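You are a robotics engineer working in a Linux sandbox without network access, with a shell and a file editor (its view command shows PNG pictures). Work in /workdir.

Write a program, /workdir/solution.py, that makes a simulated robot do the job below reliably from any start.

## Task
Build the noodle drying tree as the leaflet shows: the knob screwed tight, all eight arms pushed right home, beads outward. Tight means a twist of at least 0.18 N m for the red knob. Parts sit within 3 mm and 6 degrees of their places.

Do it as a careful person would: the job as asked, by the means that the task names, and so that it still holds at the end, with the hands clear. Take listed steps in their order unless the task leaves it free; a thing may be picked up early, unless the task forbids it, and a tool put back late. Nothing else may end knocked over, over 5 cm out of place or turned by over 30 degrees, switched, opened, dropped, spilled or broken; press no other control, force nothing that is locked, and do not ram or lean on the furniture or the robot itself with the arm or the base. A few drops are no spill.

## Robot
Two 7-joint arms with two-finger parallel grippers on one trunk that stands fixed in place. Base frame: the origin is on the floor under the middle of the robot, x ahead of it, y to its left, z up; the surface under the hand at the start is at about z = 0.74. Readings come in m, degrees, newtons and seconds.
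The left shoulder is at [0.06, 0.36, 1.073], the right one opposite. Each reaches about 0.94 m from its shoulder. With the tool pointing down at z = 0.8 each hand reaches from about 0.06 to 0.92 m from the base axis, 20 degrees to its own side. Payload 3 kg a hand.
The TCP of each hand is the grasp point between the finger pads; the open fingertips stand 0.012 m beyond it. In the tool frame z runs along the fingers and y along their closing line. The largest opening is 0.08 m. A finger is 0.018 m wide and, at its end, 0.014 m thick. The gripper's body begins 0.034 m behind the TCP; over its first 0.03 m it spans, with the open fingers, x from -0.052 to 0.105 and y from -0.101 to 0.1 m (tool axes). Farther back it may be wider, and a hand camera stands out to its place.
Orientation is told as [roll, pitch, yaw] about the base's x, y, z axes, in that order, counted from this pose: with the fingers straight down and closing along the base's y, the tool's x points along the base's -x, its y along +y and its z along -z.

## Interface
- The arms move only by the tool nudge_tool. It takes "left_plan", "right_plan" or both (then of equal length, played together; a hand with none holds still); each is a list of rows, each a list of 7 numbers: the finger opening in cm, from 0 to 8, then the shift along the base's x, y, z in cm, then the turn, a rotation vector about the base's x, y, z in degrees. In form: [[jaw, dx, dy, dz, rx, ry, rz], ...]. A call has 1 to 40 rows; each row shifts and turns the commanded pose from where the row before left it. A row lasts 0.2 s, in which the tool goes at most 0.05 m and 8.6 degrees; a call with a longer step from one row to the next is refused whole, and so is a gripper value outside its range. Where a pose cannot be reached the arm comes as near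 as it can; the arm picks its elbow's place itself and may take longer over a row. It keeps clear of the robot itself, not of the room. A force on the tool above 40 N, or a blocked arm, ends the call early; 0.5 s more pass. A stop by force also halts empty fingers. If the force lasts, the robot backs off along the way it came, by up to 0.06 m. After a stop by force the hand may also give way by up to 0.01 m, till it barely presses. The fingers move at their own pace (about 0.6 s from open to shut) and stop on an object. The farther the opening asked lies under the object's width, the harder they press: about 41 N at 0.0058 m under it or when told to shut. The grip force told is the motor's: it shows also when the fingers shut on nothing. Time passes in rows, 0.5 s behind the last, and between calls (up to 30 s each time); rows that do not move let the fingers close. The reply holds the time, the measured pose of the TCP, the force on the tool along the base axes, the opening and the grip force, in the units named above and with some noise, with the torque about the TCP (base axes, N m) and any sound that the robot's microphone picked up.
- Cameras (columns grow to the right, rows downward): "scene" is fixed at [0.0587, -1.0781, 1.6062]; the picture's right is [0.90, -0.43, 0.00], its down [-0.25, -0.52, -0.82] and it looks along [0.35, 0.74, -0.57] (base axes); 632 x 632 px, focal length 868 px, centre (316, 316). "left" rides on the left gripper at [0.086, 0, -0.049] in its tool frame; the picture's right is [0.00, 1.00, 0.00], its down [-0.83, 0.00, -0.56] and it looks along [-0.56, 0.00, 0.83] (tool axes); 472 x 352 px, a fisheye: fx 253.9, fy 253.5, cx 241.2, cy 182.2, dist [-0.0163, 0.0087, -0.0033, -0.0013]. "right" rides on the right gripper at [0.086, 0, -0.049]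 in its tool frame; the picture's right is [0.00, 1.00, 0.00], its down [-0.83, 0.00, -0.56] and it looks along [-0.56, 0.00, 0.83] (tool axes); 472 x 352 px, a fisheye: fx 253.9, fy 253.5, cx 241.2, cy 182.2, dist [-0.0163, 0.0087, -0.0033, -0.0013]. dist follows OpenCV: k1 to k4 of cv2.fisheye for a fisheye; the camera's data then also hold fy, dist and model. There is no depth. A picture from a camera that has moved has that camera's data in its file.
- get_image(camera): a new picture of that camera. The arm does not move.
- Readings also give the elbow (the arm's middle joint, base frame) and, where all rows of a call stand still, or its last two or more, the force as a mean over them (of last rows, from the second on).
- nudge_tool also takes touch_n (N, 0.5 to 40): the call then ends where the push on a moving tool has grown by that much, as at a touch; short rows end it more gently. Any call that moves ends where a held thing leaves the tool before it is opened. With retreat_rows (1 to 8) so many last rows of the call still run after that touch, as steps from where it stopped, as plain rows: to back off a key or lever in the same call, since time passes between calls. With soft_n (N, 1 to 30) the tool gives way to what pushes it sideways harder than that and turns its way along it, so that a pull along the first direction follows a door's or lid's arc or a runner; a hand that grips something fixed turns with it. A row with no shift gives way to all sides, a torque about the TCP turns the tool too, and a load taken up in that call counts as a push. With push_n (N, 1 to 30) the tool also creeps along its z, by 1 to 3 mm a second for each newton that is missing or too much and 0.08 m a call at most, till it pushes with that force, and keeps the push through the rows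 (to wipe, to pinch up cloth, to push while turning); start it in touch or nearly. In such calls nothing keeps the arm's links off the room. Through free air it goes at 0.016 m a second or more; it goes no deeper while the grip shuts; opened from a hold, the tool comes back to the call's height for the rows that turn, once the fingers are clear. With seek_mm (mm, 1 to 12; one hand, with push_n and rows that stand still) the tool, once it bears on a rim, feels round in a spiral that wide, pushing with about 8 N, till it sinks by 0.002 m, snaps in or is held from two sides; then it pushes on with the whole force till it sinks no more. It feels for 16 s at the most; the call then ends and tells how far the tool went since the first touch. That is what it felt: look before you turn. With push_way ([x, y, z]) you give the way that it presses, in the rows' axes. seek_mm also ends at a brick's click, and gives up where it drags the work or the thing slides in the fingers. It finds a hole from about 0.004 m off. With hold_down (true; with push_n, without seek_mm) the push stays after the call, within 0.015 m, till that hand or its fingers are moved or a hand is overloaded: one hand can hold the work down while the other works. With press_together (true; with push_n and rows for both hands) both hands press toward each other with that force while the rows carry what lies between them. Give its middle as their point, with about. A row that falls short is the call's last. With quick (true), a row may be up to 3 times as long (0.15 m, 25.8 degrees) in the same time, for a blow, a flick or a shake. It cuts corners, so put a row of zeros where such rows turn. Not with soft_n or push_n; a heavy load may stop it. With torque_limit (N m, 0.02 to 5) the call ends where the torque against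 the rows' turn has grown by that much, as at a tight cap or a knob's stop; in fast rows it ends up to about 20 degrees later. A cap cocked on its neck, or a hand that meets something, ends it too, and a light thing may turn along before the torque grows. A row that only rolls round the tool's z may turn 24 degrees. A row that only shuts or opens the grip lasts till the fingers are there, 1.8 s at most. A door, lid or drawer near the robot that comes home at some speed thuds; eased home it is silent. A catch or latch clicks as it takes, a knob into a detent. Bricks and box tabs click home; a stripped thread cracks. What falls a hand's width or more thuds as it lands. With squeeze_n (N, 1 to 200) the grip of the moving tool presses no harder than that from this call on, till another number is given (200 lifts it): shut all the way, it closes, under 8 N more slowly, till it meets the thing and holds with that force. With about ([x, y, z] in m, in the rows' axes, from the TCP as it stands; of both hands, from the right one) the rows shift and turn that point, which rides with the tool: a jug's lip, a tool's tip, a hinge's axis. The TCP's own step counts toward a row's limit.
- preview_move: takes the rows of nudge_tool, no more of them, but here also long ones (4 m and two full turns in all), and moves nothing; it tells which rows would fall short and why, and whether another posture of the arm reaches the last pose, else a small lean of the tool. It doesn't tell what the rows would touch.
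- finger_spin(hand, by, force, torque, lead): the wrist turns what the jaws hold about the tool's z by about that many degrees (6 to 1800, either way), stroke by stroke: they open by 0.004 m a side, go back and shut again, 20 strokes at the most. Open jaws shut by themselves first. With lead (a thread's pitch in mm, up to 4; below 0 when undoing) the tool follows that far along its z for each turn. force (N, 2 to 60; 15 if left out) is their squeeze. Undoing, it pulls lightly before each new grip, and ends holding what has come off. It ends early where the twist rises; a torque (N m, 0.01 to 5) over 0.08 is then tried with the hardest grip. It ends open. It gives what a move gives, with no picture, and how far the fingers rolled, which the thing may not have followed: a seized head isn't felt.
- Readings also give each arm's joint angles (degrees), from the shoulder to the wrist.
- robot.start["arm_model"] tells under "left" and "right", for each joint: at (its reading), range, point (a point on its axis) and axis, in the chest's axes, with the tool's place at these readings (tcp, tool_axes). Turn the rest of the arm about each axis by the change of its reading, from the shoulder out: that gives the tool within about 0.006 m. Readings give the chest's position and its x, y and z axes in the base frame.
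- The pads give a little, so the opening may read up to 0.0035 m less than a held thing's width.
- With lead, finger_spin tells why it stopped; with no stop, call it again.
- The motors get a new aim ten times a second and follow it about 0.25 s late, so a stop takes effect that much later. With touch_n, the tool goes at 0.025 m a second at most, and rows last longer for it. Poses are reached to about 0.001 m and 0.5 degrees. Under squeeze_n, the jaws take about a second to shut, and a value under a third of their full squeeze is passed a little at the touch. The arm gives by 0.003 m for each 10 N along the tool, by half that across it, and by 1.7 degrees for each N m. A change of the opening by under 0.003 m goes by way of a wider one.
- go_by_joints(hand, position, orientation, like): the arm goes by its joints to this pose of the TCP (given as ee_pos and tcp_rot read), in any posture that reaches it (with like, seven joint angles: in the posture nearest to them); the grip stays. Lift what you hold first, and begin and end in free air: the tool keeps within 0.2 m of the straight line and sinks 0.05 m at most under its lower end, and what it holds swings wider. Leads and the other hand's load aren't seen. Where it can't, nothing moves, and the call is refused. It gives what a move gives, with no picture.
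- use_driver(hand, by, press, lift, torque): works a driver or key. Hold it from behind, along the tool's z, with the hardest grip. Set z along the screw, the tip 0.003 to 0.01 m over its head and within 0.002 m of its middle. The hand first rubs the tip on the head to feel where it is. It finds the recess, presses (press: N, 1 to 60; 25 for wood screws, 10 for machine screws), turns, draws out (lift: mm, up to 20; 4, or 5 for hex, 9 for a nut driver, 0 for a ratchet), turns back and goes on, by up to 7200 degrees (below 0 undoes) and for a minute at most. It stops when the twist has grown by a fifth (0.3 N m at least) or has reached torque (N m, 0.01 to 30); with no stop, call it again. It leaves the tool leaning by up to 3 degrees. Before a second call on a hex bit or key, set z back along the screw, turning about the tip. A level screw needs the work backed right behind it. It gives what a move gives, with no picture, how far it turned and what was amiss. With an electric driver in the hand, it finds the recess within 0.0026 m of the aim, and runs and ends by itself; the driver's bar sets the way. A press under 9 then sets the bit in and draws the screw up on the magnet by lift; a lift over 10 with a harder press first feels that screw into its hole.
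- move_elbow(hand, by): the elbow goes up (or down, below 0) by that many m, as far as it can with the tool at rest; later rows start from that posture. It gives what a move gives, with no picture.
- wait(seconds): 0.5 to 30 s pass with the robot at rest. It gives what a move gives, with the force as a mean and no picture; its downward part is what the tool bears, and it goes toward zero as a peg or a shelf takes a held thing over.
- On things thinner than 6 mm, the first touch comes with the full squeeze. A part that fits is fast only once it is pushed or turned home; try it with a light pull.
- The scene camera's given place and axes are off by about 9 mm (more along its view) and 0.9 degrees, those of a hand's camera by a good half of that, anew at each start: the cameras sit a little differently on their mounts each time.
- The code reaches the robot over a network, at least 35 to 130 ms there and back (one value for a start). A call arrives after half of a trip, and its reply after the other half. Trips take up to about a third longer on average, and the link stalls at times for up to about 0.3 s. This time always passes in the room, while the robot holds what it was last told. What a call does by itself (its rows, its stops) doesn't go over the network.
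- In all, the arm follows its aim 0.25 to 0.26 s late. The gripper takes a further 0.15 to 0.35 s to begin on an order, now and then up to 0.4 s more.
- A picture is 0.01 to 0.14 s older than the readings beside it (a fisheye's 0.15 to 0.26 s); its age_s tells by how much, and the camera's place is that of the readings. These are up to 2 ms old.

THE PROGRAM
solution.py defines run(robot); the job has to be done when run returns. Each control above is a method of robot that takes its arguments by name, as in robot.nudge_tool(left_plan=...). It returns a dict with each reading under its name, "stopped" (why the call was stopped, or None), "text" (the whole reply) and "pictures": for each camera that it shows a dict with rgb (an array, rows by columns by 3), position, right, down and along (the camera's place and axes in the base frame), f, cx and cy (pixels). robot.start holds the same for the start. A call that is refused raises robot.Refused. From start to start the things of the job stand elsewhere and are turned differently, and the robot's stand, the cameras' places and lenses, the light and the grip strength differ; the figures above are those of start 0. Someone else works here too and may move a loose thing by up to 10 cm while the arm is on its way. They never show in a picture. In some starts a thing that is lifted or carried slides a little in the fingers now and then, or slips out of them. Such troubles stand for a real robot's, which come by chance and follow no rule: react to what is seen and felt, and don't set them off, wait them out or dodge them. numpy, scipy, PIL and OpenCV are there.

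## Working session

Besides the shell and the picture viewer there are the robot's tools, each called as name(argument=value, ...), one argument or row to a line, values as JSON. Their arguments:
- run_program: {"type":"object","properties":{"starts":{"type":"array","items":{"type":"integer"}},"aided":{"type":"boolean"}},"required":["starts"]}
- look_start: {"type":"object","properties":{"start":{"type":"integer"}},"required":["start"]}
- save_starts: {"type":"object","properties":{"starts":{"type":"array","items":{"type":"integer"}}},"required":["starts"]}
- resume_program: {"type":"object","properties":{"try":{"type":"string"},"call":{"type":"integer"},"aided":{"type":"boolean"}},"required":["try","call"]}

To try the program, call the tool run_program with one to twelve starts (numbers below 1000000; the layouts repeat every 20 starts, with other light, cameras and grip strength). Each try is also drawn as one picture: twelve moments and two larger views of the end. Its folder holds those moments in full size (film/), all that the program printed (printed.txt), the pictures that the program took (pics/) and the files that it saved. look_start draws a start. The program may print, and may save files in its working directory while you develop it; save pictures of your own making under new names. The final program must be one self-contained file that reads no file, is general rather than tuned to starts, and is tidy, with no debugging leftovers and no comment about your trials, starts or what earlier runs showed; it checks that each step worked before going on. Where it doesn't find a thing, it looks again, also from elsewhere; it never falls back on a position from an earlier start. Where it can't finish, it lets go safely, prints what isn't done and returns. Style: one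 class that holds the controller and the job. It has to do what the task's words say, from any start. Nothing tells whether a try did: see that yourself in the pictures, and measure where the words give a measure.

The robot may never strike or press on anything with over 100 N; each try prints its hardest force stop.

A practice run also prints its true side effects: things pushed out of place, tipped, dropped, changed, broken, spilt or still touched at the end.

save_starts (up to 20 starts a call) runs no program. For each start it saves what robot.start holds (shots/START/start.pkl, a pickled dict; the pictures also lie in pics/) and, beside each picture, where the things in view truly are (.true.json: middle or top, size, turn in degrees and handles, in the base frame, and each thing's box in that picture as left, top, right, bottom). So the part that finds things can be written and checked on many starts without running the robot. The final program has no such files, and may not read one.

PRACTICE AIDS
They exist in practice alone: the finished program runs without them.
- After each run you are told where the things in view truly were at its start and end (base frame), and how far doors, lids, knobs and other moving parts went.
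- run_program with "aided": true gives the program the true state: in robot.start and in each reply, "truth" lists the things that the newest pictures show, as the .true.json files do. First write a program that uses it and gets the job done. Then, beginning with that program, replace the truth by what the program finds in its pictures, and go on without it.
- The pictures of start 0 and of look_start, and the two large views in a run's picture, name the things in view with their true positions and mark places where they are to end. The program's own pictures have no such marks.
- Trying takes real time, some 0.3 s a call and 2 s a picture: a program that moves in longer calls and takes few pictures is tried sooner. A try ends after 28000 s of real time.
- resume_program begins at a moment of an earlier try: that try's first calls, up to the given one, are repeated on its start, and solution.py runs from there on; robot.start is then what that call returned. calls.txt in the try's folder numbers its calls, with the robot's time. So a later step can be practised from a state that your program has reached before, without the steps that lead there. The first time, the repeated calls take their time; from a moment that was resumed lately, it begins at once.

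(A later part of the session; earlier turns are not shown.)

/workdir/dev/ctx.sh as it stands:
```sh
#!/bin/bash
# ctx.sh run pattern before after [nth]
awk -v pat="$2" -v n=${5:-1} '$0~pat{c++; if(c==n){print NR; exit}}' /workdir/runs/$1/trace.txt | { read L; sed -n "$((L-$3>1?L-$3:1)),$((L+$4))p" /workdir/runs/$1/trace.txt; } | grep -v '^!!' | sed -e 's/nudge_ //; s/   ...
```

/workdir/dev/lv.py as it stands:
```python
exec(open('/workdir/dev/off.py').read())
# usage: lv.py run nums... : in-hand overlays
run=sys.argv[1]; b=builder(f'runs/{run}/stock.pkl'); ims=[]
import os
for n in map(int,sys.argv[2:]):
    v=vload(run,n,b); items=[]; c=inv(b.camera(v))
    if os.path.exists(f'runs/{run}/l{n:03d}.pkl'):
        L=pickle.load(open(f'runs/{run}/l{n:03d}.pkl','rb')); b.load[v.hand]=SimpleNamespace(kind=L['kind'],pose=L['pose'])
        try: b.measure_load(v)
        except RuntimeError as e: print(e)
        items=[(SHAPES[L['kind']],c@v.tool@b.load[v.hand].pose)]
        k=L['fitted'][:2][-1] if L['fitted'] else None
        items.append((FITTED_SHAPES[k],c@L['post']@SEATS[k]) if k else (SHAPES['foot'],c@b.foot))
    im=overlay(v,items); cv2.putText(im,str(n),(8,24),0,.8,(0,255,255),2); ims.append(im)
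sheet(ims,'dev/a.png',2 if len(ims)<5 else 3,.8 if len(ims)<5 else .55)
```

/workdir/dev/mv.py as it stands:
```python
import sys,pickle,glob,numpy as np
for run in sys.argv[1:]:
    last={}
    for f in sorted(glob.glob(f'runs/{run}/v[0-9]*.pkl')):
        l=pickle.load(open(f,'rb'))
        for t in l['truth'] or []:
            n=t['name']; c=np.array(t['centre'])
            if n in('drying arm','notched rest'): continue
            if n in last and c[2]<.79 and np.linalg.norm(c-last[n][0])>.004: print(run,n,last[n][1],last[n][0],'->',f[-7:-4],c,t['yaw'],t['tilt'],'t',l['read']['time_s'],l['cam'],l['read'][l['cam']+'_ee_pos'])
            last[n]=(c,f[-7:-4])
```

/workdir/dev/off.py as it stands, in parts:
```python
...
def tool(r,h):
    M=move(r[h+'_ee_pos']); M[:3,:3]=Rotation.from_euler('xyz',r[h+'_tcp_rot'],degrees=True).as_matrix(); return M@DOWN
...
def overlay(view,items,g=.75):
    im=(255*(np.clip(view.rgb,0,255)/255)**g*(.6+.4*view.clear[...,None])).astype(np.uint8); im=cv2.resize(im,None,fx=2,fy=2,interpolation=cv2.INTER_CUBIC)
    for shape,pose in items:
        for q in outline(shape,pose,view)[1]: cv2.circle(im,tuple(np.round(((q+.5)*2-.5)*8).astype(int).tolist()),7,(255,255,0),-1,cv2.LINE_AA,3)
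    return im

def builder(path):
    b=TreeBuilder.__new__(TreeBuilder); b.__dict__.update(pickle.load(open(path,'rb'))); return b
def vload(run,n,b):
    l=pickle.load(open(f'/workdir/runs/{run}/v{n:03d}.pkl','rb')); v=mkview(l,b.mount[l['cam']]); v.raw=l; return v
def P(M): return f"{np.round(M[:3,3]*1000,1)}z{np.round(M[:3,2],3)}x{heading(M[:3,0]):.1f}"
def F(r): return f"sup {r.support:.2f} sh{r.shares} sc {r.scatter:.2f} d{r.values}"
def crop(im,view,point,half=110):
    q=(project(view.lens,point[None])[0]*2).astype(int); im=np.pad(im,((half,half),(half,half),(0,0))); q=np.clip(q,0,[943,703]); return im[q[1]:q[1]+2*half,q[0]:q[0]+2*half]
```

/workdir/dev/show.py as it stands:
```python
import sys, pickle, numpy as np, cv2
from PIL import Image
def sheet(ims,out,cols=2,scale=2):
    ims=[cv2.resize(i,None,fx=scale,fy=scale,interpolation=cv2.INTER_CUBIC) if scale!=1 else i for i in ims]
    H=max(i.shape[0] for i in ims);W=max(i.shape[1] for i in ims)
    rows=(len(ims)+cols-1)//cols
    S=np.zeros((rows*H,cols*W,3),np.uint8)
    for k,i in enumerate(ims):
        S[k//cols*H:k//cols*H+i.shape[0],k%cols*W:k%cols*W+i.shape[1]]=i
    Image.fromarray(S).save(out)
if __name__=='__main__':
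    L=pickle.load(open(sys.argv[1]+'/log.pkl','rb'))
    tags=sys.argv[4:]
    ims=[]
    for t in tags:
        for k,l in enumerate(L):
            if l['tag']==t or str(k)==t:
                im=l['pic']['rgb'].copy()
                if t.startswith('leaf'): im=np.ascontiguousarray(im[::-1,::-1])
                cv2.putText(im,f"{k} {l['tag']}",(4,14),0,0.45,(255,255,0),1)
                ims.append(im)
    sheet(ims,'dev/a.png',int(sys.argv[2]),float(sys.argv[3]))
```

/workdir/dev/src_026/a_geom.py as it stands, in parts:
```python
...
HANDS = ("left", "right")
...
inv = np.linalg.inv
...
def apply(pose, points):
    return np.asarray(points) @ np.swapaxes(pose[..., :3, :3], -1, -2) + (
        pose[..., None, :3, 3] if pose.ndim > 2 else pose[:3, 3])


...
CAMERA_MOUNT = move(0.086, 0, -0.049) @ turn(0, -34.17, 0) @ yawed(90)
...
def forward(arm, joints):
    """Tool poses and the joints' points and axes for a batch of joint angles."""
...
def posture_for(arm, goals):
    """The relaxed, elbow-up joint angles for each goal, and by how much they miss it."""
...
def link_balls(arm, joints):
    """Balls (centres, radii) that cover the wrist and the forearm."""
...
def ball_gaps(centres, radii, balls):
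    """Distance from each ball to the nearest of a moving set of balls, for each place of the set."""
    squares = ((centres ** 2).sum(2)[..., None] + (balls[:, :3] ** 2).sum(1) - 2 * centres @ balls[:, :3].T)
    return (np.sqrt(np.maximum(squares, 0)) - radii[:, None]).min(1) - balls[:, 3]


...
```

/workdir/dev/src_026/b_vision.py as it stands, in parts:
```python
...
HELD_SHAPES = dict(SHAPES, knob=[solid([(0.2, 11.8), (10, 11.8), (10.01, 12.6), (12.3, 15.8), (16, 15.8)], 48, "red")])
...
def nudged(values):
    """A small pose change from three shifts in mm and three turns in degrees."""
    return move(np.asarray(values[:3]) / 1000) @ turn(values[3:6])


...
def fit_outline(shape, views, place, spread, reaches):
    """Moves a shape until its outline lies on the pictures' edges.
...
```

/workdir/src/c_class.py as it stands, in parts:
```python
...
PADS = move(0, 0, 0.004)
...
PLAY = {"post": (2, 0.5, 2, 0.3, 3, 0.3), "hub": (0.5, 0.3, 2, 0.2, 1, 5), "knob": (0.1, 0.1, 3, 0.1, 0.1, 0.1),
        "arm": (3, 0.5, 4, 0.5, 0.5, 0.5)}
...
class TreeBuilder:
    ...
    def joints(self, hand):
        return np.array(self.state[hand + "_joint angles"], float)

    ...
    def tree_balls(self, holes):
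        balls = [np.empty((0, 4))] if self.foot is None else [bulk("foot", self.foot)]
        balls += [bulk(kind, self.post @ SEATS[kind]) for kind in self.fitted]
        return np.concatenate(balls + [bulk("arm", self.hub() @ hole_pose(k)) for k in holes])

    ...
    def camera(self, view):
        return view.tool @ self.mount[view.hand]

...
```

View /workdir/runs/027_start4/film.png

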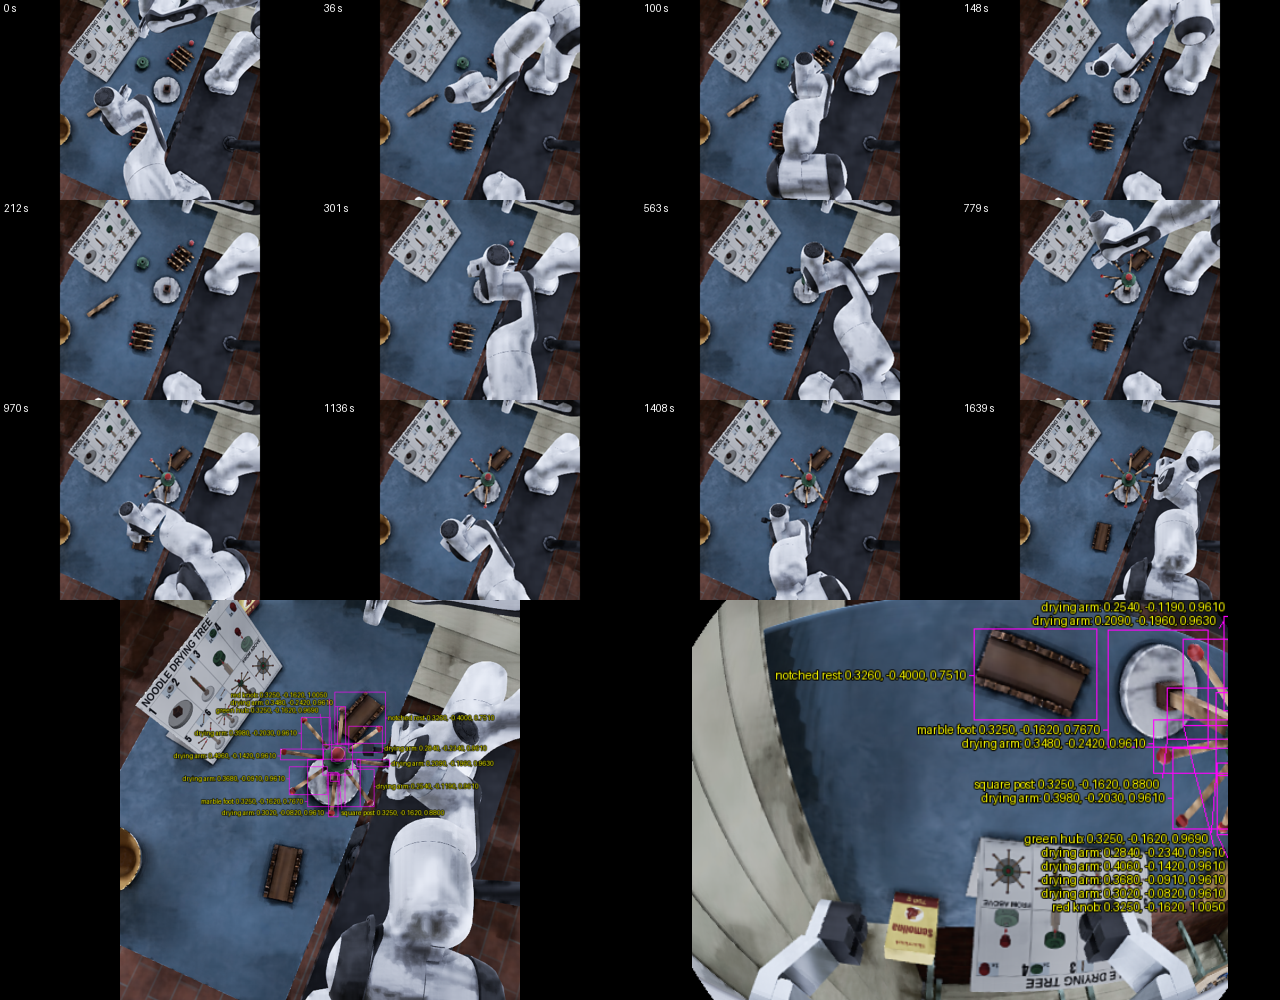

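```bash
cd /workdir; Q=1 W=330 dev/ctx.sh 027_start4 "forearm leant" 9 1 1; grep -n "^4[78][0-9]" runs/027_start4/calls.txt | sed -n '8,13p' | cut -c1-300; python3 - <<'E'
exec(open('/workdir/dev/off.py').read())
b=builder('runs/027_start4/arm5.pkl')
for h in HANDS:
    a=b.arms[h]; t,p,ax=forward(a,b.parking[h].joints[None]); print(h,b.parking[h].joints,'\n',p[0].round(3)*1000,'\n',ax[0])
print(b.arms['left'].low,b.arms['left'].high)
print(len(b.scenery), b.scenery[:,:3].min(0), b.scenery[:,:3].max(0))
E
```

```text
refine arm sup 0.96 sh[0.95 1. ] sc 0.26 d[-0. 0.03 0. 0. -0. -0.02] [278.5 173.3 762.3]z[0.98 0.19 0. ]x11.0 
plan_arm left hole 5 rod 1 grip [-1.3 -3.7 70.9]z[ 0.33 0.92 -0.23]x-110.0 roll -58 cost 4.6 
route_costs l n5 worst 3.4 cost 2.5 
route_costs l n27 worst 0.0 cost 0.4 
 #475 t970 l n26 p[364.4 114.6 825.6] F[-0.4, -0.2, -1.0] w0.0221 q[-73 -27 116 144 38 50 23] 
 #477 picture 81 left arm [-11.15 -12.79 60.31] tilt 90 TH [ 329. -161.] 105.0 7:-0.1/3 6:-0.0/2 0:0.4/4 1:0.0/3 2:-0.0/2
refine arm sup 0.94 sh[0.94 0.91] sc 0.24 d[ 0.12 0.45 0.04 0. -0.01 -0.12] [294.5 100.2 762.3]z[0.98 0.2 0. ]x-78.6 
 #478 t973 l n8 p[365.3 114.1 795.5] F[0.3, -0.1, 0.8] w0.0221 q[-79 -32 123 142 44 48 19] {'tn': 6} 
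 #479 t974 l n2 p[364.3 113.7 795.6] F[0.4, 0.6, 0.7] w0.0221 q[-78 -32 123 142 44 48 20] 
 #480 t976 l n9 p[366.6 113.4 781.6] F[-0.5, 0.6, 0.6] w0.0221 q[-81 -34 126 141 46 47 18] {'tn': 3} row 6: the arm was blocked (forearm on something outside) {'the left forearm leant on something, up to 45 N': '', 'hardest press of base, trunk or arm so far': '44 N', 'stops so far': 1}
 #481 t977 l n2 p[366.4 113.3 782.7] F[0.8, -0.3, 0.1] w0.0221 q[-81 -34 125 141 46 47 18] {'hardest press of base, trunk or arm so far': '44 N', 'stops so far': 1}
477:477 971.0 s get_image
478:478 973.2 s nudge_tool
479:479 974.3 s nudge_tool
480:480 976.0 s nudge_tool
481:481 977.1 s nudge_tool
482:482 978.5 s nudge_tool
left [-17.92 -42.07  -5.66 146.34  -3.91  75.62 -21.16] 
 [[  60.  360. 1073.]
 [  60.  360. 1073.]
 [-141.  295. 1308.]
 [ -86.  321. 1363.]
 [ 278.  468. 1347.]
 [ 278.  468. 1347.]
 [ 360.  500. 1240.]] 
 [[ 0.    0.   -1.  ]
 [-0.31  0.95 -0.  ]
 [ 0.64  0.21 -0.74]
 [-0.38  0.92 -0.07]
 [-0.9  -0.35  0.25]
 [-0.36  0.93 -0.  ]
 [-0.   -0.    1.  ]]
right [-17.92 -42.08  -5.66 146.34  -3.91  75.64 -21.16] 
 [[  60. -360. 1073.]
 [  60. -360. 1073.]
 [-141. -295. 1307.]
 [ -86. -321. 1363.]
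 [ 278. -468. 1347.]
 [ 278. -468. 1347.]
 [ 360. -500. 1240.]] 
 [[ 0.    0.    1.  ]
 [ 0.31  0.95  0.  ]
 [-0.64  0.21  0.74]
 [ 0.38  0.92  0.07]
 [ 0.9  -0.35 -0.25]
 [ 0.36  0.93  0.  ]
 [ 0.   -0.   -1.  ]]
[-164.  -99. -164.    6. -164.  -33. -209.] [164.  99. 164. 174. 164. 179. 119.]
882 [ 0.66 -0.72  0.75] [0.94 0.42 1.02]
```

```bash
cd /workdir; python3 - <<'E'
exec(open('/workdir/dev/off.py').read())
b=builder('runs/027_start4/arm5.pkl')
a=b.arms['left']
for q in ([-81,-34,126,141,46,47,18],[-6,27,38,143,-28,37,70]):
    t,p,ax=forward(a,np.array([q],float)); print(p[0].round(3)*1000,P(t[0])); print(ax[0])
    c,r=link_balls(a,np.array([q],float)); print(c[0]*1000)
    print(ball_gaps(c,r,b.tree_balls({0,1,2,6,7})).min())
print(posture_for(a,t)[0])
E
Q=1 W=150 dev/ctx.sh 027_start4 "forearm leant" 100 0 1 | grep "^ #.* l " | cut -c1-110 | tail -18; grep -n "TH \[\|TRUE hub" runs/027_start4/trace.txt | grep -A2 "#477" | cut -c1-200
```

```text
[[  60.  360. 1073.]
 [  60.  360. 1073.]
 [  32.  185. 1335.]
 [  92.  135. 1308.]
 [ 335.   86. 1003.]
 [ 335.   86. 1003.]
 [ 391.   95.  877.]] [364.8 109.8 781.5]z[-0.26  0.15 -0.95]x-166.1
[[ 0.    0.   -1.  ]
 [-0.99  0.16  0.  ]
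 [ 0.09  0.55 -0.83]
 [ 0.69  0.57  0.45]
 [-0.52 -0.05  0.85]
 [ 0.11  0.99  0.12]
 [ 0.26 -0.15  0.95]]
[[ 419.74   78.68  981.74]
 [ 428.88   73.48 1015.12]
 [ 339.12  125.1  1007.9 ]
 [ 330.2    46.21  998.07]
 [ 286.13   95.59 1063.96]
 [ 237.6   105.54 1124.93]
 [ 176.93  117.96 1201.14]]
0.017945267986884235
[[  60.  360. 1073.]
 [  60.  360. 1073.]
 [ 203.  375. 1355.]
 [ 266.  331. 1325.]
 [ 376.  158.  990.]
 [ 376.  158.  990.]
 [ 393.  104.  864.]] [367.1 120.1 768.3]z[-0.26  0.16 -0.95]x-165.7
[[ 0.    0.   -1.  ]
 [-0.1   0.99  0.  ]
 [-0.45 -0.05 -0.89]
 [ 0.46  0.84 -0.28]
 [-0.1   0.36  0.93]
 [ 0.82  0.55 -0.13]
 [ 0.26 -0.16  0.95]]
[[ 421.44   86.04  968.31]
 [ 430.49   80.38 1001.64]
 [ 409.01  180.47  984.58]
 [ 343.22  136.15  994.91]
 [ 354.01  192.76 1056.8 ]
 [ 331.9   227.2  1123.85]
 [ 304.27  270.26 1207.67]]
0.06015349323869005
[[ 27.88  20.63   8.62 144.22  -3.1   33.13  52.19]]
 #416 t890 l n7 p[363.3 112.8 808.2] F[0.4, -0.4, 1.0] w0.0088 q[-10 20 45 145 -20 41 65] 
 #425 t896 l n3 p[361.6 112.3 819.2] F[-0.1, -1.4, -0.3] w0.0088 q[-13 18 48 145 -18 42 64] 
 #426 t900 l n21 p[362.5 112.8 767.6] F[-0.1, -0.4, 0.3] w0.0088 q[ -6 28 39 143 -28 37 71] {'tn': 3} row 19: 
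 #427 t902 l n4 p[362.5 112.7 767.6] F[-0.1, 0.6, -0.4] w0.0224 q[ -6 28 39 143 -28 37 71] 
 #428 t904 l n7 p[362.2 111.6 818.8] F[1.3, 0.6, 0.5] w0.0224 q[-12 18 47 145 -18 42 64] 
 #430 t909 l n17 p[ 291.6 -171.4 1107.5] F[0.9, 0.3, -0.6] w0.08 q[-37 -15 100 109 8 66 76] 
 #435 t918 l n32 p[ 364.9 -180.7 1108.8] F[-0.8, -1.1, 0.3] w0.08 q[ -82 -22 134 90 18 83 -161] 
 #439 t924 l n15 p[ 315.1 -187.2 1149.2] F[0.4, 0.9, 0.1] w0.08 q[-63 -27 120 84 6 91 -63] 
 #443 t928 l n11 p[ 323.1 -146.5 1140.4] F[-0.5, -0.7, -0.5] w0.08 q[-49 -17 103 100 17 81 -10] 
 #447 t936 l n20 p[ 420.4 329.2 1107.5] F[-0.2, 0.5, 0.5] w0.08 q[-32 -25 32 132 11 90 -8] 
 #451 t940 l n9 p[ 641.2 219. 1108.7] F[0.7, -0.6, -0.5] w0.08 q[-26 18 44 93 -9 83 20] 
 #455 t944 l n12 p[ 361.4 497.5 1138. ] F[-0.3, -0.3, 0.1] w0.08 q[-39 -43 12 146 9 76 -33] 
 #467 t958 l n13 p[397.9 148.3 914.2] F[0.7, 0.1, -0.4] w0.08 q[-29 3 57 140 11 61 21] 
 #471 t962 l n6 p[343.1 151.2 921.6] F[0.3, 0.3, 0.6] w0.08 q[-14 -26 55 159 33 46 -3] 
 #475 t970 l n26 p[364.4 114.6 825.6] F[-0.4, -0.2, -1.0] w0.0221 q[-73 -27 116 144 38 50 23] 
 #478 t973 l n8 p[365.3 114.1 795.5] F[0.3, -0.1, 0.8] w0.0221 q[-79 -32 123 142 44 48 19] {'tn': 6} 
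 #479 t974 l n2 p[364.3 113.7 795.6] F[0.4, 0.6, 0.7] w0.0221 q[-78 -32 123 142 44 48 20] 
 #480 t976 l n9 p[366.6 113.4 781.6] F[-0.5, 0.6, 0.6] w0.0221 q[-81 -34 126 141 46 47 18] {'tn': 3} row 6: th
549:  #477 picture 81 left drying arm in tool [-11.15 -12.79  60.31] tilt 90 TRUE hub [ 329. -161.] 105.0 7:-0.1/3 6:-0.0/2 0:0.4/4 1:0.0/3 2:-0.0/2
563:  #488 picture 82 left  TRUE hub [ 329. -161.] 105.0 7:-0.1/3 6:-0.0/2 0:0.4/4 1:0.0/3 2:0.5/2
566:  #492 picture 83 left  TRUE hub [ 329. -161.] 105.0 7:-0.1/3 6:-0.0/2 0:0.4/4 1:0.0/3 2:0.5/2
```

```bash
cd /workdir; for s in 4 11; do grep -B9 "SETBACK.*not where it was" runs/027_start$s/trace.txt | grep -E "picture|see_fitted|measure" | cut -c1-200 | sed 's/drying arm in tool/arm/; s/  */ /g'; done
```

```text
 #902 picture 153 left arm [10.66 -0.3 6.82] tilt 90 TRUE hub [ 325. -162.] 105.0 7:0.7/2 3:0.0/2 5:-0.1/2 6:0.2/2 0:0.4/2 1:0.0/2 2:0.2/2
measure_load arm n1 first sup 1.00 sh[ 1. nan] sc 0.18 change [ 0.61 0.15 -0.11][-0.01 -0.05 0.02]
see_fitted hub True sup 0.73 sh[0.73] sc 0.43 d[ 0. -0. 0.01 -0.06 0.18 -0. ] hub [ 325.5 -162. 949.5]z[-0. -0. 1.]x15.9 (0.0s)
 #905 picture 154 left arm [10.49 -0.26 6.65] tilt 90 TRUE hub [ 325. -162.] 105.0 7:0.7/2 3:0.0/2 4:37.9/0 5:-0.1/2 6:0.2/2 0:0.4/2 1:0.0/2 2:0.2/2
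measure_load arm n1 first sup 0.65 sh[0.65 nan] sc 0.45 change [3.29 0.08 0.79][ 0.01 0.01 -0.02]
see_fitted hub False sup 0.00 sh[0.] sc inf d[0. 0. 0. 0. 0. 0.] hub [ 325.5 -162. 949.5]z[-0. -0. 1.]x15.9 (0.0s)
 #345 picture 63 right arm [9.52 0.22 7.53] tilt 90 TRUE hub [582. -14.] -40.0 
measure_load arm n1 first sup 0.96 sh[0.96 nan] sc 0.13 change [ 0.14 0.01 -0.59][-0. -0.03 0.01]
see_fitted hub True sup 1.00 sh[1.] sc 0.28 d[-0. -0. 0.01 0.13 -0.23 -0. ] hub [582.2 -14.9 949.6]z[ 0. -0. 1.]x50.7 (0.0s)
 #348 picture 64 right arm [ 9.43 -0.31 7.07] tilt 90 TRUE hub [582. -14.] -40.0 1:38.5/0
measure_load arm n1 first sup 0.79 sh[0.79 nan] sc 0.17 change [-0.31 -0.03 -0.22][-0.02 -0.03 0.04]
see_fitted hub False sup 0.00 sh[0.] sc inf d[0. 0. 0. 0. 0. 0.] hub [582.2 -14.9 949.6]z[ 0. -0. 1.]x50.7 (0.0s)
 #442 picture 81 right arm [ 9.59 -0.1 7.47] tilt 90 TRUE hub [582. -14.] -39.0 1:-0.5/2
measure_load arm n1 first sup 1.00 sh[ 1. nan] sc 0.11 change [ 0.32 0.01 -0.41][-0.01 -0.05 0.01]
see_fitted hub True sup 0.87 sh[0.87] sc 0.16 d[ 0. -0. 0. 0.02 -0. 0. ] hub [582.3 -14.5 949.6]z[ 0. -0. 1.]x52.0 (0.0s)
 #445 picture 82 right arm [9.22 0.22 7.55] tilt 90 TRUE hub [582. -14.] -39.0 1:-0.5/2 2:36.8/0
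measure_load arm n1 first sup 0.83 sh[0.83 nan] sc 0.14 change [-0.3 0.04 -0.09][ 0.01 -0.04 -0.02]
see_fitted hub False sup 0.00 sh[0.] sc inf d[-0. -0. 0. 0.18 -0.04 0. ] hub [582.3 -14.5 949.6]z[ 0. -0. 1.]x52.0 (0.0s)
 #672 picture 121 right arm [10.43 -0.26 6.03] tilt 90 TRUE hub [582. -15.] -39.0 1:0.5/2 3:-0.6/2 0:0.7/2 4:0.1/2 7:0.7/2 2:0.2/2
measure_load arm n1 first sup 0.98 sh[0.98 nan] sc 0.11 change [ 0.17 0.01 -0.11][ 0.03 -0.06 -0.09]
see_fitted hub True sup 0.81 sh[0.81] sc 0.29 d[ 0. -0. 0. -0.06 0.2 0. ] hub [582.4 -14. 949.6]z[0. 0. 1.]x50.3 (0.0s)
 #675 picture 122 right arm [9.71 0.32 6.66] tilt 90 TRUE hub [582. -15.] -39.0 1:0.5/2 3:-0.6/2 0:0.7/2 4:0.1/2 7:0.7/2 2:0.2/2 5:39.5/0
measure_load arm n1 first sup 0.76 sh[0.76 nan] sc 0.14 change [-0.14 0.02 -0.06][-0. -0.04 0.01]
see_fitted hub False sup 0.00 sh[0.] sc inf d[0. 0. 0. 0. 0. 0.] hub [582.4 -14. 949.6]z[0. 0. 1.]x50.3 (0.0s)
```

```bash
cd /workdir; python3 dev/lv.py 027_start11 63 64 82 122; python3 - <<'E'
exec(open('/workdir/dev/off.py').read())
b=builder('runs/027_start11/stock.pkl')
print(inv(CAMERA_MOUNT)@b.mount['right'])
for n in (64,82,122):
    L=pickle.load(open(f'runs/027_start11/l{n:03d}.pkl','rb')); print(P(inv(L['pose'])))
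E
```

```text
[[ 1.   -0.   -0.   -0.  ]
 [ 0.    1.    0.01  0.  ]
 [ 0.   -0.01  1.    0.01]
 [ 0.    0.    0.    1.  ]]
[-3.7 -0.  81.2]z[ 0.94 -0.   -0.34]x-180.0
[-4.2 -0.  80.7]z[ 0.94 -0.   -0.34]x-180.0
[-3.2 -0.  81.1]z[ 0.94  0.   -0.34]x179.7
```

View /workdir/dev/a.png

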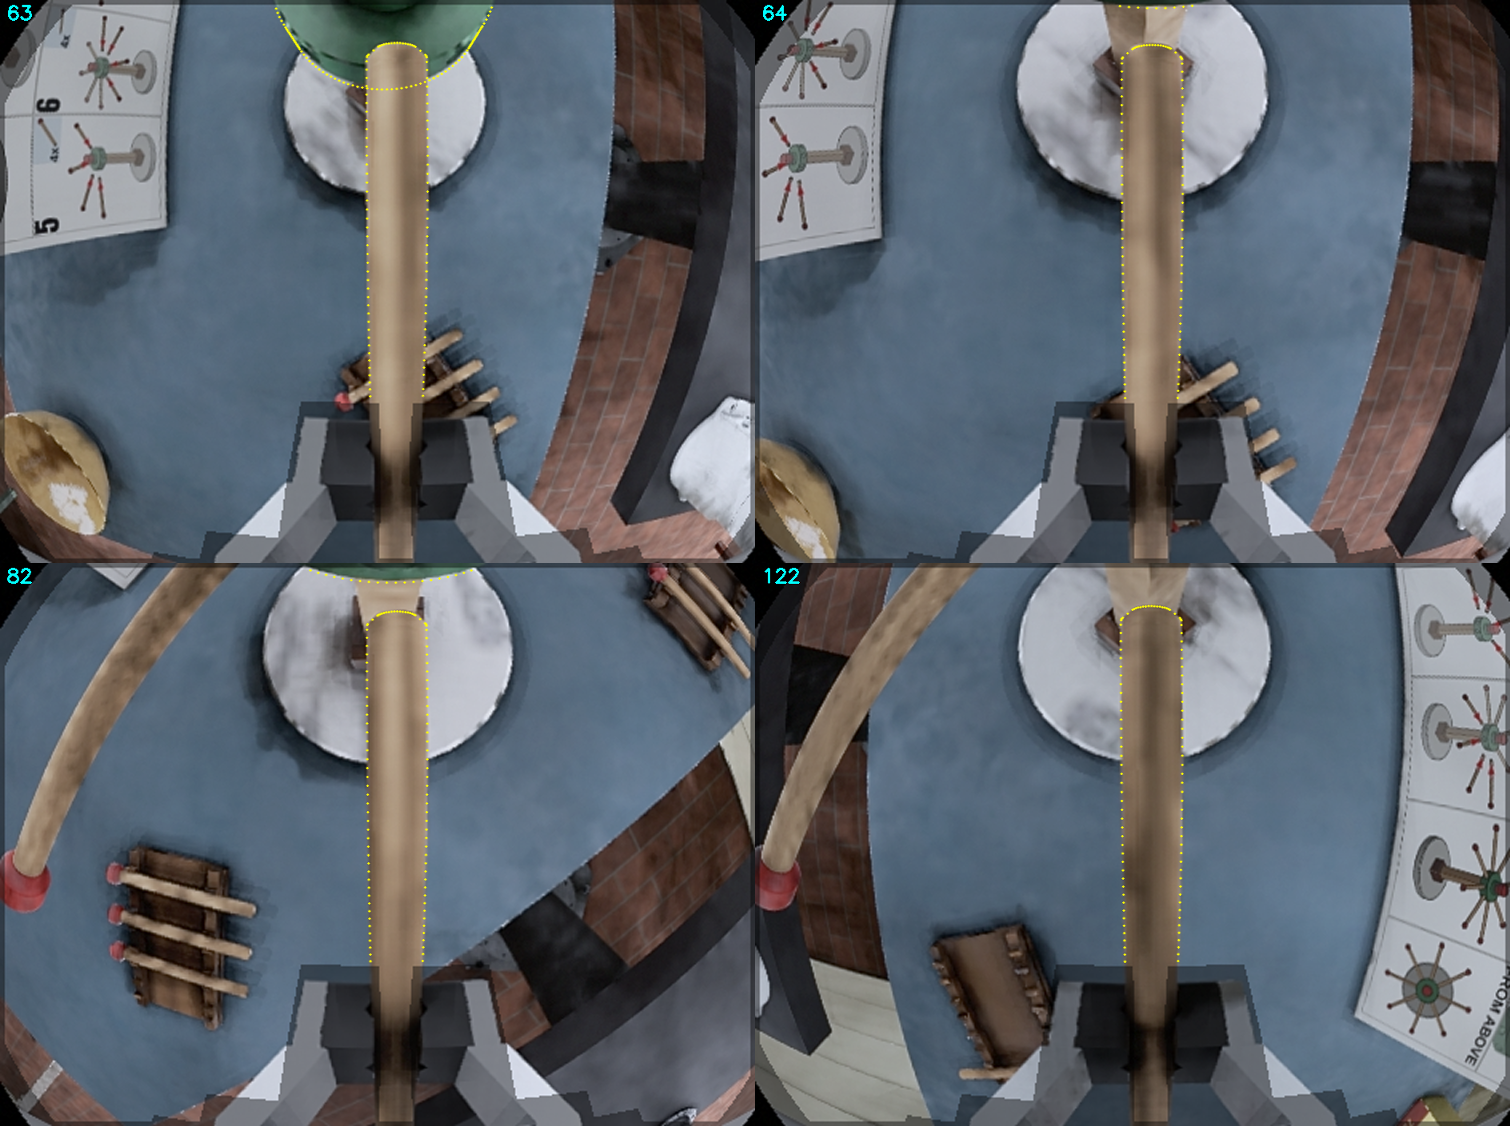

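```bash
cd /workdir; W=175 dev/ctx.sh 027_start12 "choose_grip knob" 0 42 1; echo; Q=1 W=210 dev/ctx.sh 027_start9 "SETBACK" 16 0 1
```

```text
choose_grip knob right grip [-0. -0. 23.]z[ 0. 0. -1.]x-105.0 seat -90 
 #188 t272 r n20 p[ 523.6 -526. 821.1] F[1.1, 0.2, 0.2] w0.0557 
 #190 picture 39 right TH [412. -74.] -40.0 
refine knob sup 0.90 sh[0.9] sc 0.20 d[-0.37 0.16 0.01 0. 0. 0.07] [ 523.6 -524.4 739.6]z[-0. -0. 1.]x1.4 
 #191 t275 r n8 p[ 523. -525.2 789.2] F[-0.1, 0.5, -0.1] w0.0557 {'tn': 6} 
 #192 t276 r n2 p[ 523.3 -524.7 790.4] F[-0.3, 0.1, 0.1] w0.0557 
 #193 t278 r n9 p[ 523.8 -524.2 762.5] F[0.0, 0.3, -0.5] w0.0557 {'tn': 3} 
 #194 t280 r n4 p[ 523.8 -524.3 762.4] F[0.3, 0.6, 0.2] w0.0306 
 #195 t282 r n7 p[ 523.2 -524.7 802.6] F[0.2, 0.4, -0.5] w0.0306 
 #197 t287 r n20 p[ 411.5 -74.9 1063.2] F[0.1, 0.5, -0.4] w0.0306 
 #199 picture 40 right red knob in tool [0.41 0.5 5.2 ] tilt 0 TH [412. -74.] -40.0 
measure_load knob n46 first sup 0.40 sh[0.4] sc 1.22 change [ 9. 0. -6.55][ -0. -12. 0.]
see_fitted hub True sup 0.95 sh[0.95] sc 0.33 d[-0. 0. -0.03 0.01 0.25 -0. ] hub [412.2 -73.7 949.5]z[ 0. -0. 1.]x49.8 
 #200 t290 r n9 p[ 418.7 -70.2 1024.4] F[0.0, 0.2, -0.1] w0.0306 {'tn': 5} 
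 #202 picture 41 right red knob in tool [-0.07 -0.28 5.5 ] tilt 12 TH [412. -74.] -40.0 
measure_load knob n1 first sup 0.50 sh[0.5] sc 1.02 change [-0. 0. -0.05][-0. -0. 0.]
see_fitted hub True sup 0.84 sh[0.84] sc 0.30 d[ 0. -0. -0. -0.02 0.22 0. ] hub [412. -73.7 949.6]z[ 0. -0. 1.]x48.5 
 #204 t295 r n3 p[ 418.8 -69.8 1017.2] F[1.1, 0.7, -0.7] w0.0306 {'tn': 6} 
shortfall 15.1 
 #205 t296 r n15 p[ 418.9 -69.8 1017.1] F[0.8, 0.1, -0.1] w0.0306 {'tn': 3} row 2: touch 
shortfall 15.0 
shortfall 15.0 
 #206 t297 r n2 p[ 418.9 -69.8 1017.1] F[-0.3, -0.6, 0.3] w0.0306 
 #207 t298 r n2 p[ 419.8 -71.2 1017.3] F[0.0, -0.2, -0.5] w0.0306 {'tn': 6} 
shortfall 15.3 
 #208 t299 r n15 p[ 420. -71. 1017.2] F[-0.3, -0.6, 0.7] w0.0306 {'tn': 3} row 2: touch 
shortfall 15.2 
shortfall 15.2 
 #209 t300 r n2 p[ 420. -71. 1017.2] F[-0.7, -0.1, 0.2] w0.0306 
 #210 t301 r n2 p[ 417.3 -68.7 1017.5] F[0.3, 0.1, -0.8] w0.0306 {'tn': 6} 
shortfall 15.5 
 #211 t302 r n15 p[ 417.5 -68.6 1017.3] F[0.1, 1.0, 0.4] w0.0306 {'tn': 3} row 2: touch 
shortfall 15.3 
shortfall 15.3 
 #212 t303 r n2 p[ 417.5 -68.6 1017.3] F[-0.4, -0.4, -0.4] w0.0306 
 #213 t304 r n2 p[ 419.2 -68. 1017.1] F[-0.7, -0.1, -1.0] w0.0306 {'tn': 6} 
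shortfall 15.1 
 #214 t305 r n15 p[ 419.4 -67.8 1017. ] F[0.1, -0.5, 0.2] w0.0306 {'tn': 3} row 2: touch 
shortfall 15.0 
shortfall 15.0 
 #215 t306 r n2 p[ 419.4 -67.8 1017. ] F[-0.1, -0.4, 0.0] w0.0306 
 #216 t307 r n2 p[ 417.3 -71.8 1017.3] F[-0.1, 0.1, -0.4] w0.0309 {'tn': 6} 
shortfall 15.3 

route_costs r n10 worst 3.0 cost 3.5 
route_costs r n24 worst 0.0 cost 0.5 
 #194 t277 r n32 p[ 577.5 -430.1 819.8] F[0.5, -0.1, 0.0] w0.0558 q[ 119 -35 -130 129 -47 36 -155] 
 #196 picture 39 right TH [580. 23.] 30.0 
refine knob sup 0.80 sh[0.8] sc 0.34 d[-0.28 -0.69 -0.02 0. 0. -0.06] [ 578.6 -431.1 739.8]z[ 0. -0. 1.]x-0.5 
 #197 t280 r n8 p[ 579.4 -431.2 790.1] F[0.5, -0.4, -0.6] w0.0558 q[ 122 -39 -134 128 -52 35 -152] {'tn': 6} 
 #198 t281 r n2 p[ 579.4 -431.1 790. ] F[-0.5, 0.0, 0.2] w0.0558 q[ 122 -39 -134 128 -52 35 -152] 
 #199 t282 r n2 p[ 578.6 -430.6 791.3] F[0.3, 0.1, 0.1] w0.0558 q[ 122 -38 -134 128 -52 35 -152] 
 #200 t284 r n9 p[ 577.2 -430.7 763.7] F[0.4, 0.0, -0.8] w0.0558 q[ 126 -42 -138 126 -55 33 -150] {'tn': 3} 
 #201 t286 r n4 p[ 577.3 -430.7 762.8] F[0.1, -0.2, -0.9] w0.0307 q[ 126 -42 -138 126 -55 33 -150] 
 #202 t288 r n7 p[ 577.1 -430.8 803.3] F[0.3, -0.3, -0.8] w0.0307 q[ 121 -37 -133 129 -49 35 -153] 
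 #203 t290 move_e r n0 p[ 577.6 -430.9 803.7] F[0.5, -1.0, -0.3] w0.0307 q[ 151 -26 -161 132 -19 25 -173] {'by': 0.03437213464074684} 
route_costs r n5 worst 261.8 cost 239.7 
route_costs r n14 worst 142.4 cost 129.1 
route_costs r n28 worst 142.4 cost 129.1 
SETBACK RuntimeError('no free way for the right arm') ['fit_knob', 'carry_on', 'line_up', 'travel']
```

```bash
cd /workdir; W=175 dev/ctx.sh 027_start11 "SETBACK" 7 0 1; echo;  W=175 dev/ctx.sh 027_start11 "SETBACK" 7 0 2; python3 dev/mv.py 027_start11 027_start12 027_start9 027_start6 027_start10 027_start4 | cut -c1-200
```

```text
 #167 t220 r n8 p[ 672.1 -218.9 806.3] F[-0.5, 0.0, -0.7] w0.0601 {'tn': 6} 
 #168 t220 r n2 p[ 672.2 -219.2 807.6] F[-0.3, 0.2, -0.6] w0.0601 
 #169 t221 r n2 p[ 672.7 -220.3 807.4] F[0.3, -0.1, 0.6] w0.0601 
 #170 t224 r n9 p[ 673. -220.2 779.9] F[0.0, -0.4, 0.3] w0.0601 {'tn': 3} 
 #171 t226 r n4 p[ 672.8 -220.5 779.8] F[-0.8, 0.4, -0.4] w0.0329 
 #172 t228 r n7 p[ 672.4 -220.7 819. ] F[0.8, -0.1, -0.6] w0.0 row 7: the held thing left the tool 
SETBACK RuntimeError('the hub slipped out of the fingers') ['fit_upright', 'carry_on', 'fetch', 'shift', 'line', 'play', 'check_load']

 #246 t333 r n8 p[ 799.7 -421.1 791.2] F[0.4, -0.5, -0.6] w0.0559 {'tn': 6} 
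 #247 t334 r n2 p[ 801. -420.7 790.5] F[0.3, 0.0, -0.4] w0.0559 
 #248 t335 r n2 p[ 799.8 -420.3 790.5] F[-0.3, -0.3, 1.2] w0.0559 
 #249 t338 r n9 p[ 800.4 -420.4 762.1] F[0.0, 0.8, -0.1] w0.0559 {'tn': 3} 
 #250 t339 r n4 p[ 800.8 -419.8 762.4] F[0.7, 0.4, 0.4] w0.0311 
 #251 t341 r n7 p[ 800.1 -420.7 803.8] F[-0.6, 0.3, -0.1] w0.0 row 7: the held thing left the tool 
SETBACK RuntimeError('the knob slipped out of the fingers') ['fit_knob', 'carry_on', 'fetch', 'shift', 'line', 'play', 'check_load']
027_start12 red knob 041 [ 0.418 -0.071  1.019] -> 042 [ 0.524 -0.52   0.757] -142.0 0 t 325.7 right [0.4055, -0.1013, 1.1014]
027_start12 red knob 052 [ 0.412 -0.076  1.029] -> 053 [ 0.524 -0.519  0.757] -142.0 0 t 426.2 right [0.4039, -0.0999, 1.1019]
```

```bash
cd /workdir; cat > dev/lv0.py <<'E'
exec(open('/workdir/dev/off.py').read())
# usage: lv0.py run:n ... : in-hand overlays at the first fit
ims=[]
for a in sys.argv[1:]:
    run,n=a.split(':'); n=int(n); b=builder(f'runs/{run}/stock.pkl'); v=vload(run,n,b); c=inv(b.camera(v))
    L=pickle.load(open(f'runs/{run}/l{n:03d}.pkl','rb'))
    slid=lambda values: PADS@nudged(values)@inv(PADS)
    fit=fit_outline(HELD_SHAPES[L['kind']],[v],lambda values,_: inv(b.mount[v.hand])@slid(values)@L['pose'],PLAY[L['kind']],(8,4,2.5,2))
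    print(a,F(fit)); pose=c@v.tool@slid(fit.values)@L['pose']
    im=overlay(v,[(HELD_SHAPES[L['kind']],pose)]); im=crop(im,v,apply(pose,np.array([0,0,.012])),130); ims.append(im)
sheet(ims,'dev/a.png',3,1.7)
E
grep -h -B1 "measure_load knob" runs/02[67]_*/trace.txt | grep -v "^--" | cut -c1-110 | grep measure | head -30; python3 dev/lv0.py 027_start12:40 027_start12:41 027_start12:51 027_start6:40 027_start10:39 027_start4:40
```

```text
measure_load knob n1 first sup 0.65 sh[0.65] sc 0.31 change [ 0.   -0.01  0.05][ 0.  0. -0.]
measure_load knob n1 first sup 0.65 sh[0.65] sc 0.27 change [ 0.   -0.01 -0.01][ 0.  0. -0.]
measure_load knob n1 first sup 0.65 sh[0.65] sc 0.41 change [0.   0.01 0.38][-0. -0. -0.]
measure_load knob n1 first sup 0.52 sh[0.52] sc 0.73 change [0.   0.01 0.11][-0.  0. -0.]
measure_load knob n1 first sup 0.58 sh[0.58] sc 0.67 change [-0.    0.01  0.16][-0. -0.  0.]
measure_load knob n1 first sup 0.58 sh[0.58] sc 0.78 change [ 0.    0.01 -0.01][-0.  0.  0.]
measure_load knob n1 first sup 0.68 sh[0.68] sc 0.40 change [0.   0.   0.44][-0.  0.  0.]
measure_load knob n1 first sup 0.70 sh[0.7] sc 0.31 change [ 0.    0.   -0.02][-0.  0.  0.]
measure_load knob n1 first sup 0.69 sh[0.69] sc 0.26 change [0.   0.02 0.17][-0.  0.  0.]
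measure_load knob n1 first sup 0.69 sh[0.69] sc 0.28 change [0.   0.02 0.01][-0.  0.  0.]
measure_load knob n1 first sup 0.62 sh[0.62] sc 0.29 change [0.   0.01 0.26][-0.  0. -0.]
measure_load knob n1 first sup 0.63 sh[0.63] sc 0.35 change [0.   0.   0.07][0. 0. 0.]
measure_load knob n1 first sup 0.56 sh[0.56] sc 0.87 change [-0.    0.01 -0.11][-0. -0. -0.]
measure_load knob n1 first sup 0.58 sh[0.58] sc 0.80 change [-0.    0.01  0.05][-0. -0. -0.]
measure_load knob n1 first sup 0.61 sh[0.61] sc 0.63 change [0.   0.   0.34][ 0.  0. -0.]
measure_load knob n1 first sup 0.65 sh[0.65] sc 0.58 change [0.   0.   0.01][ 0.  0. -0.]
measure_load knob n46 first sup 0.40 sh[0.4] sc 1.22 change [ 9.    0.   -6.55][ -0. -12.   0.]
measure_load knob n1 first sup 0.50 sh[0.5] sc 1.02 change [-0.    0.   -0.05][-0. -0.  0.]
measure_load knob n46 first sup 0.41 sh[0.41] sc 1.49 change [-0.    0.01  0.42][-0. -0. -0.]
measure_load knob n46 first sup 0.47 sh[0.47] sc 1.20 change [ 9.   0.  -5.8][ -0. -12.   0.]
measure_load knob n1 first sup 0.60 sh[0.6] sc 0.88 change [0.   0.01 0.1 ][-0. -0.  0.]
measure_load knob n1 first sup 0.64 sh[0.64] sc 0.72 change [0.   0.01 0.04][-0. -0.  0.]
measure_load knob n1 first sup 0.58 sh[0.58] sc 0.45 change [-0.  -0.   0.2][ 0.  0. -0.]
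measure_load knob n1 first sup 0.60 sh[0.6] sc 0.27 change [-0.   -0.01  0.  ][ 0. -0. -0.]
measure_load knob n1 first sup 0.58 sh[0.58] sc 0.62 change [0.   0.02 0.01][-0.  0.  0.]
measure_load knob n1 first sup 0.60 sh[0.6] sc 0.62 change [ 0.    0.02 -0.01][-0. -0.  0.]
measure_load knob n1 first sup 0.60 sh[0.6] sc 0.82 change [0.   0.01 0.22][-0. -0. -0.]
measure_load knob n1 first sup 0.65 sh[0.65] sc 0.74 change [0.   0.01 0.13][-0. -0. -0.]
027_start12:40 sup 0.40 sh[0.4] sc 1.22 d[ 0.    0.01 -0.02 -0.    0.    0.  ]
027_start12:41 sup 0.50 sh[0.5] sc 1.02 d[-0.    0.   -0.05 -0.   -0.    0.  ]
027_start12:51 sup 0.41 sh[0.41] sc 1.49 d[-0.    0.01  0.42 -0.   -0.   -0.  ]
027_start6:40 sup 0.58 sh[0.58] sc 0.62 d[ 0.    0.02  0.01 -0.    0.    0.  ]Traceback (most recent call last):
  File "/workdir/dev/lv0.py", line 6, in <module>
    L=pickle.load(open(f'runs/{run}/l{n:03d}.pkl','rb'))
                  ~~~~^^^^^^^^^^^^^^^^^^^^^^^^^^^^^^^^^
FileNotFoundError: [Errno 2] No such file or directory: 'runs/027_start10/l039.pkl'
```

```bash
cd /workdir; for s in 12 9 10 4 11; do echo $s $(grep -B1 "measure_load knob" runs/027_start$s/trace.txt | grep -o "picture [0-9]*" | cut -c9-); done; python3 dev/lv0.py 027_start12:40 027_start12:41 027_start6:40 $(for s in 9 10 4; do echo 027_start$s:$(grep -B1 "measure_load knob" runs/027_start$s/trace.txt | grep -o "picture [0-9]*" | cut -c9- | head -1); done)
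```

```text
12 40 41 51 52 62 63
9 49 50
10 40 41
4 40 41
11 58 59
027_start12:40 sup 0.40 sh[0.4] sc 1.22 d[ 0.    0.01 -0.02 -0.    0.    0.  ]
027_start12:41 sup 0.50 sh[0.5] sc 1.02 d[-0.    0.   -0.05 -0.   -0.    0.  ]
027_start6:40 sup 0.58 sh[0.58] sc 0.62 d[ 0.    0.02  0.01 -0.    0.    0.  ]
027_start9:49 sup 0.58 sh[0.58] sc 0.84 d[ 0.    0.01  0.22 -0.    0.   -0.  ]
027_start10:40 sup 0.56 sh[0.56] sc 0.87 d[-0.    0.01 -0.11 -0.   -0.   -0.  ]
027_start4:40 sup 0.58 sh[0.58] sc 0.41 d[-0.  -0.   0.2  0.   0.  -0. ]
```

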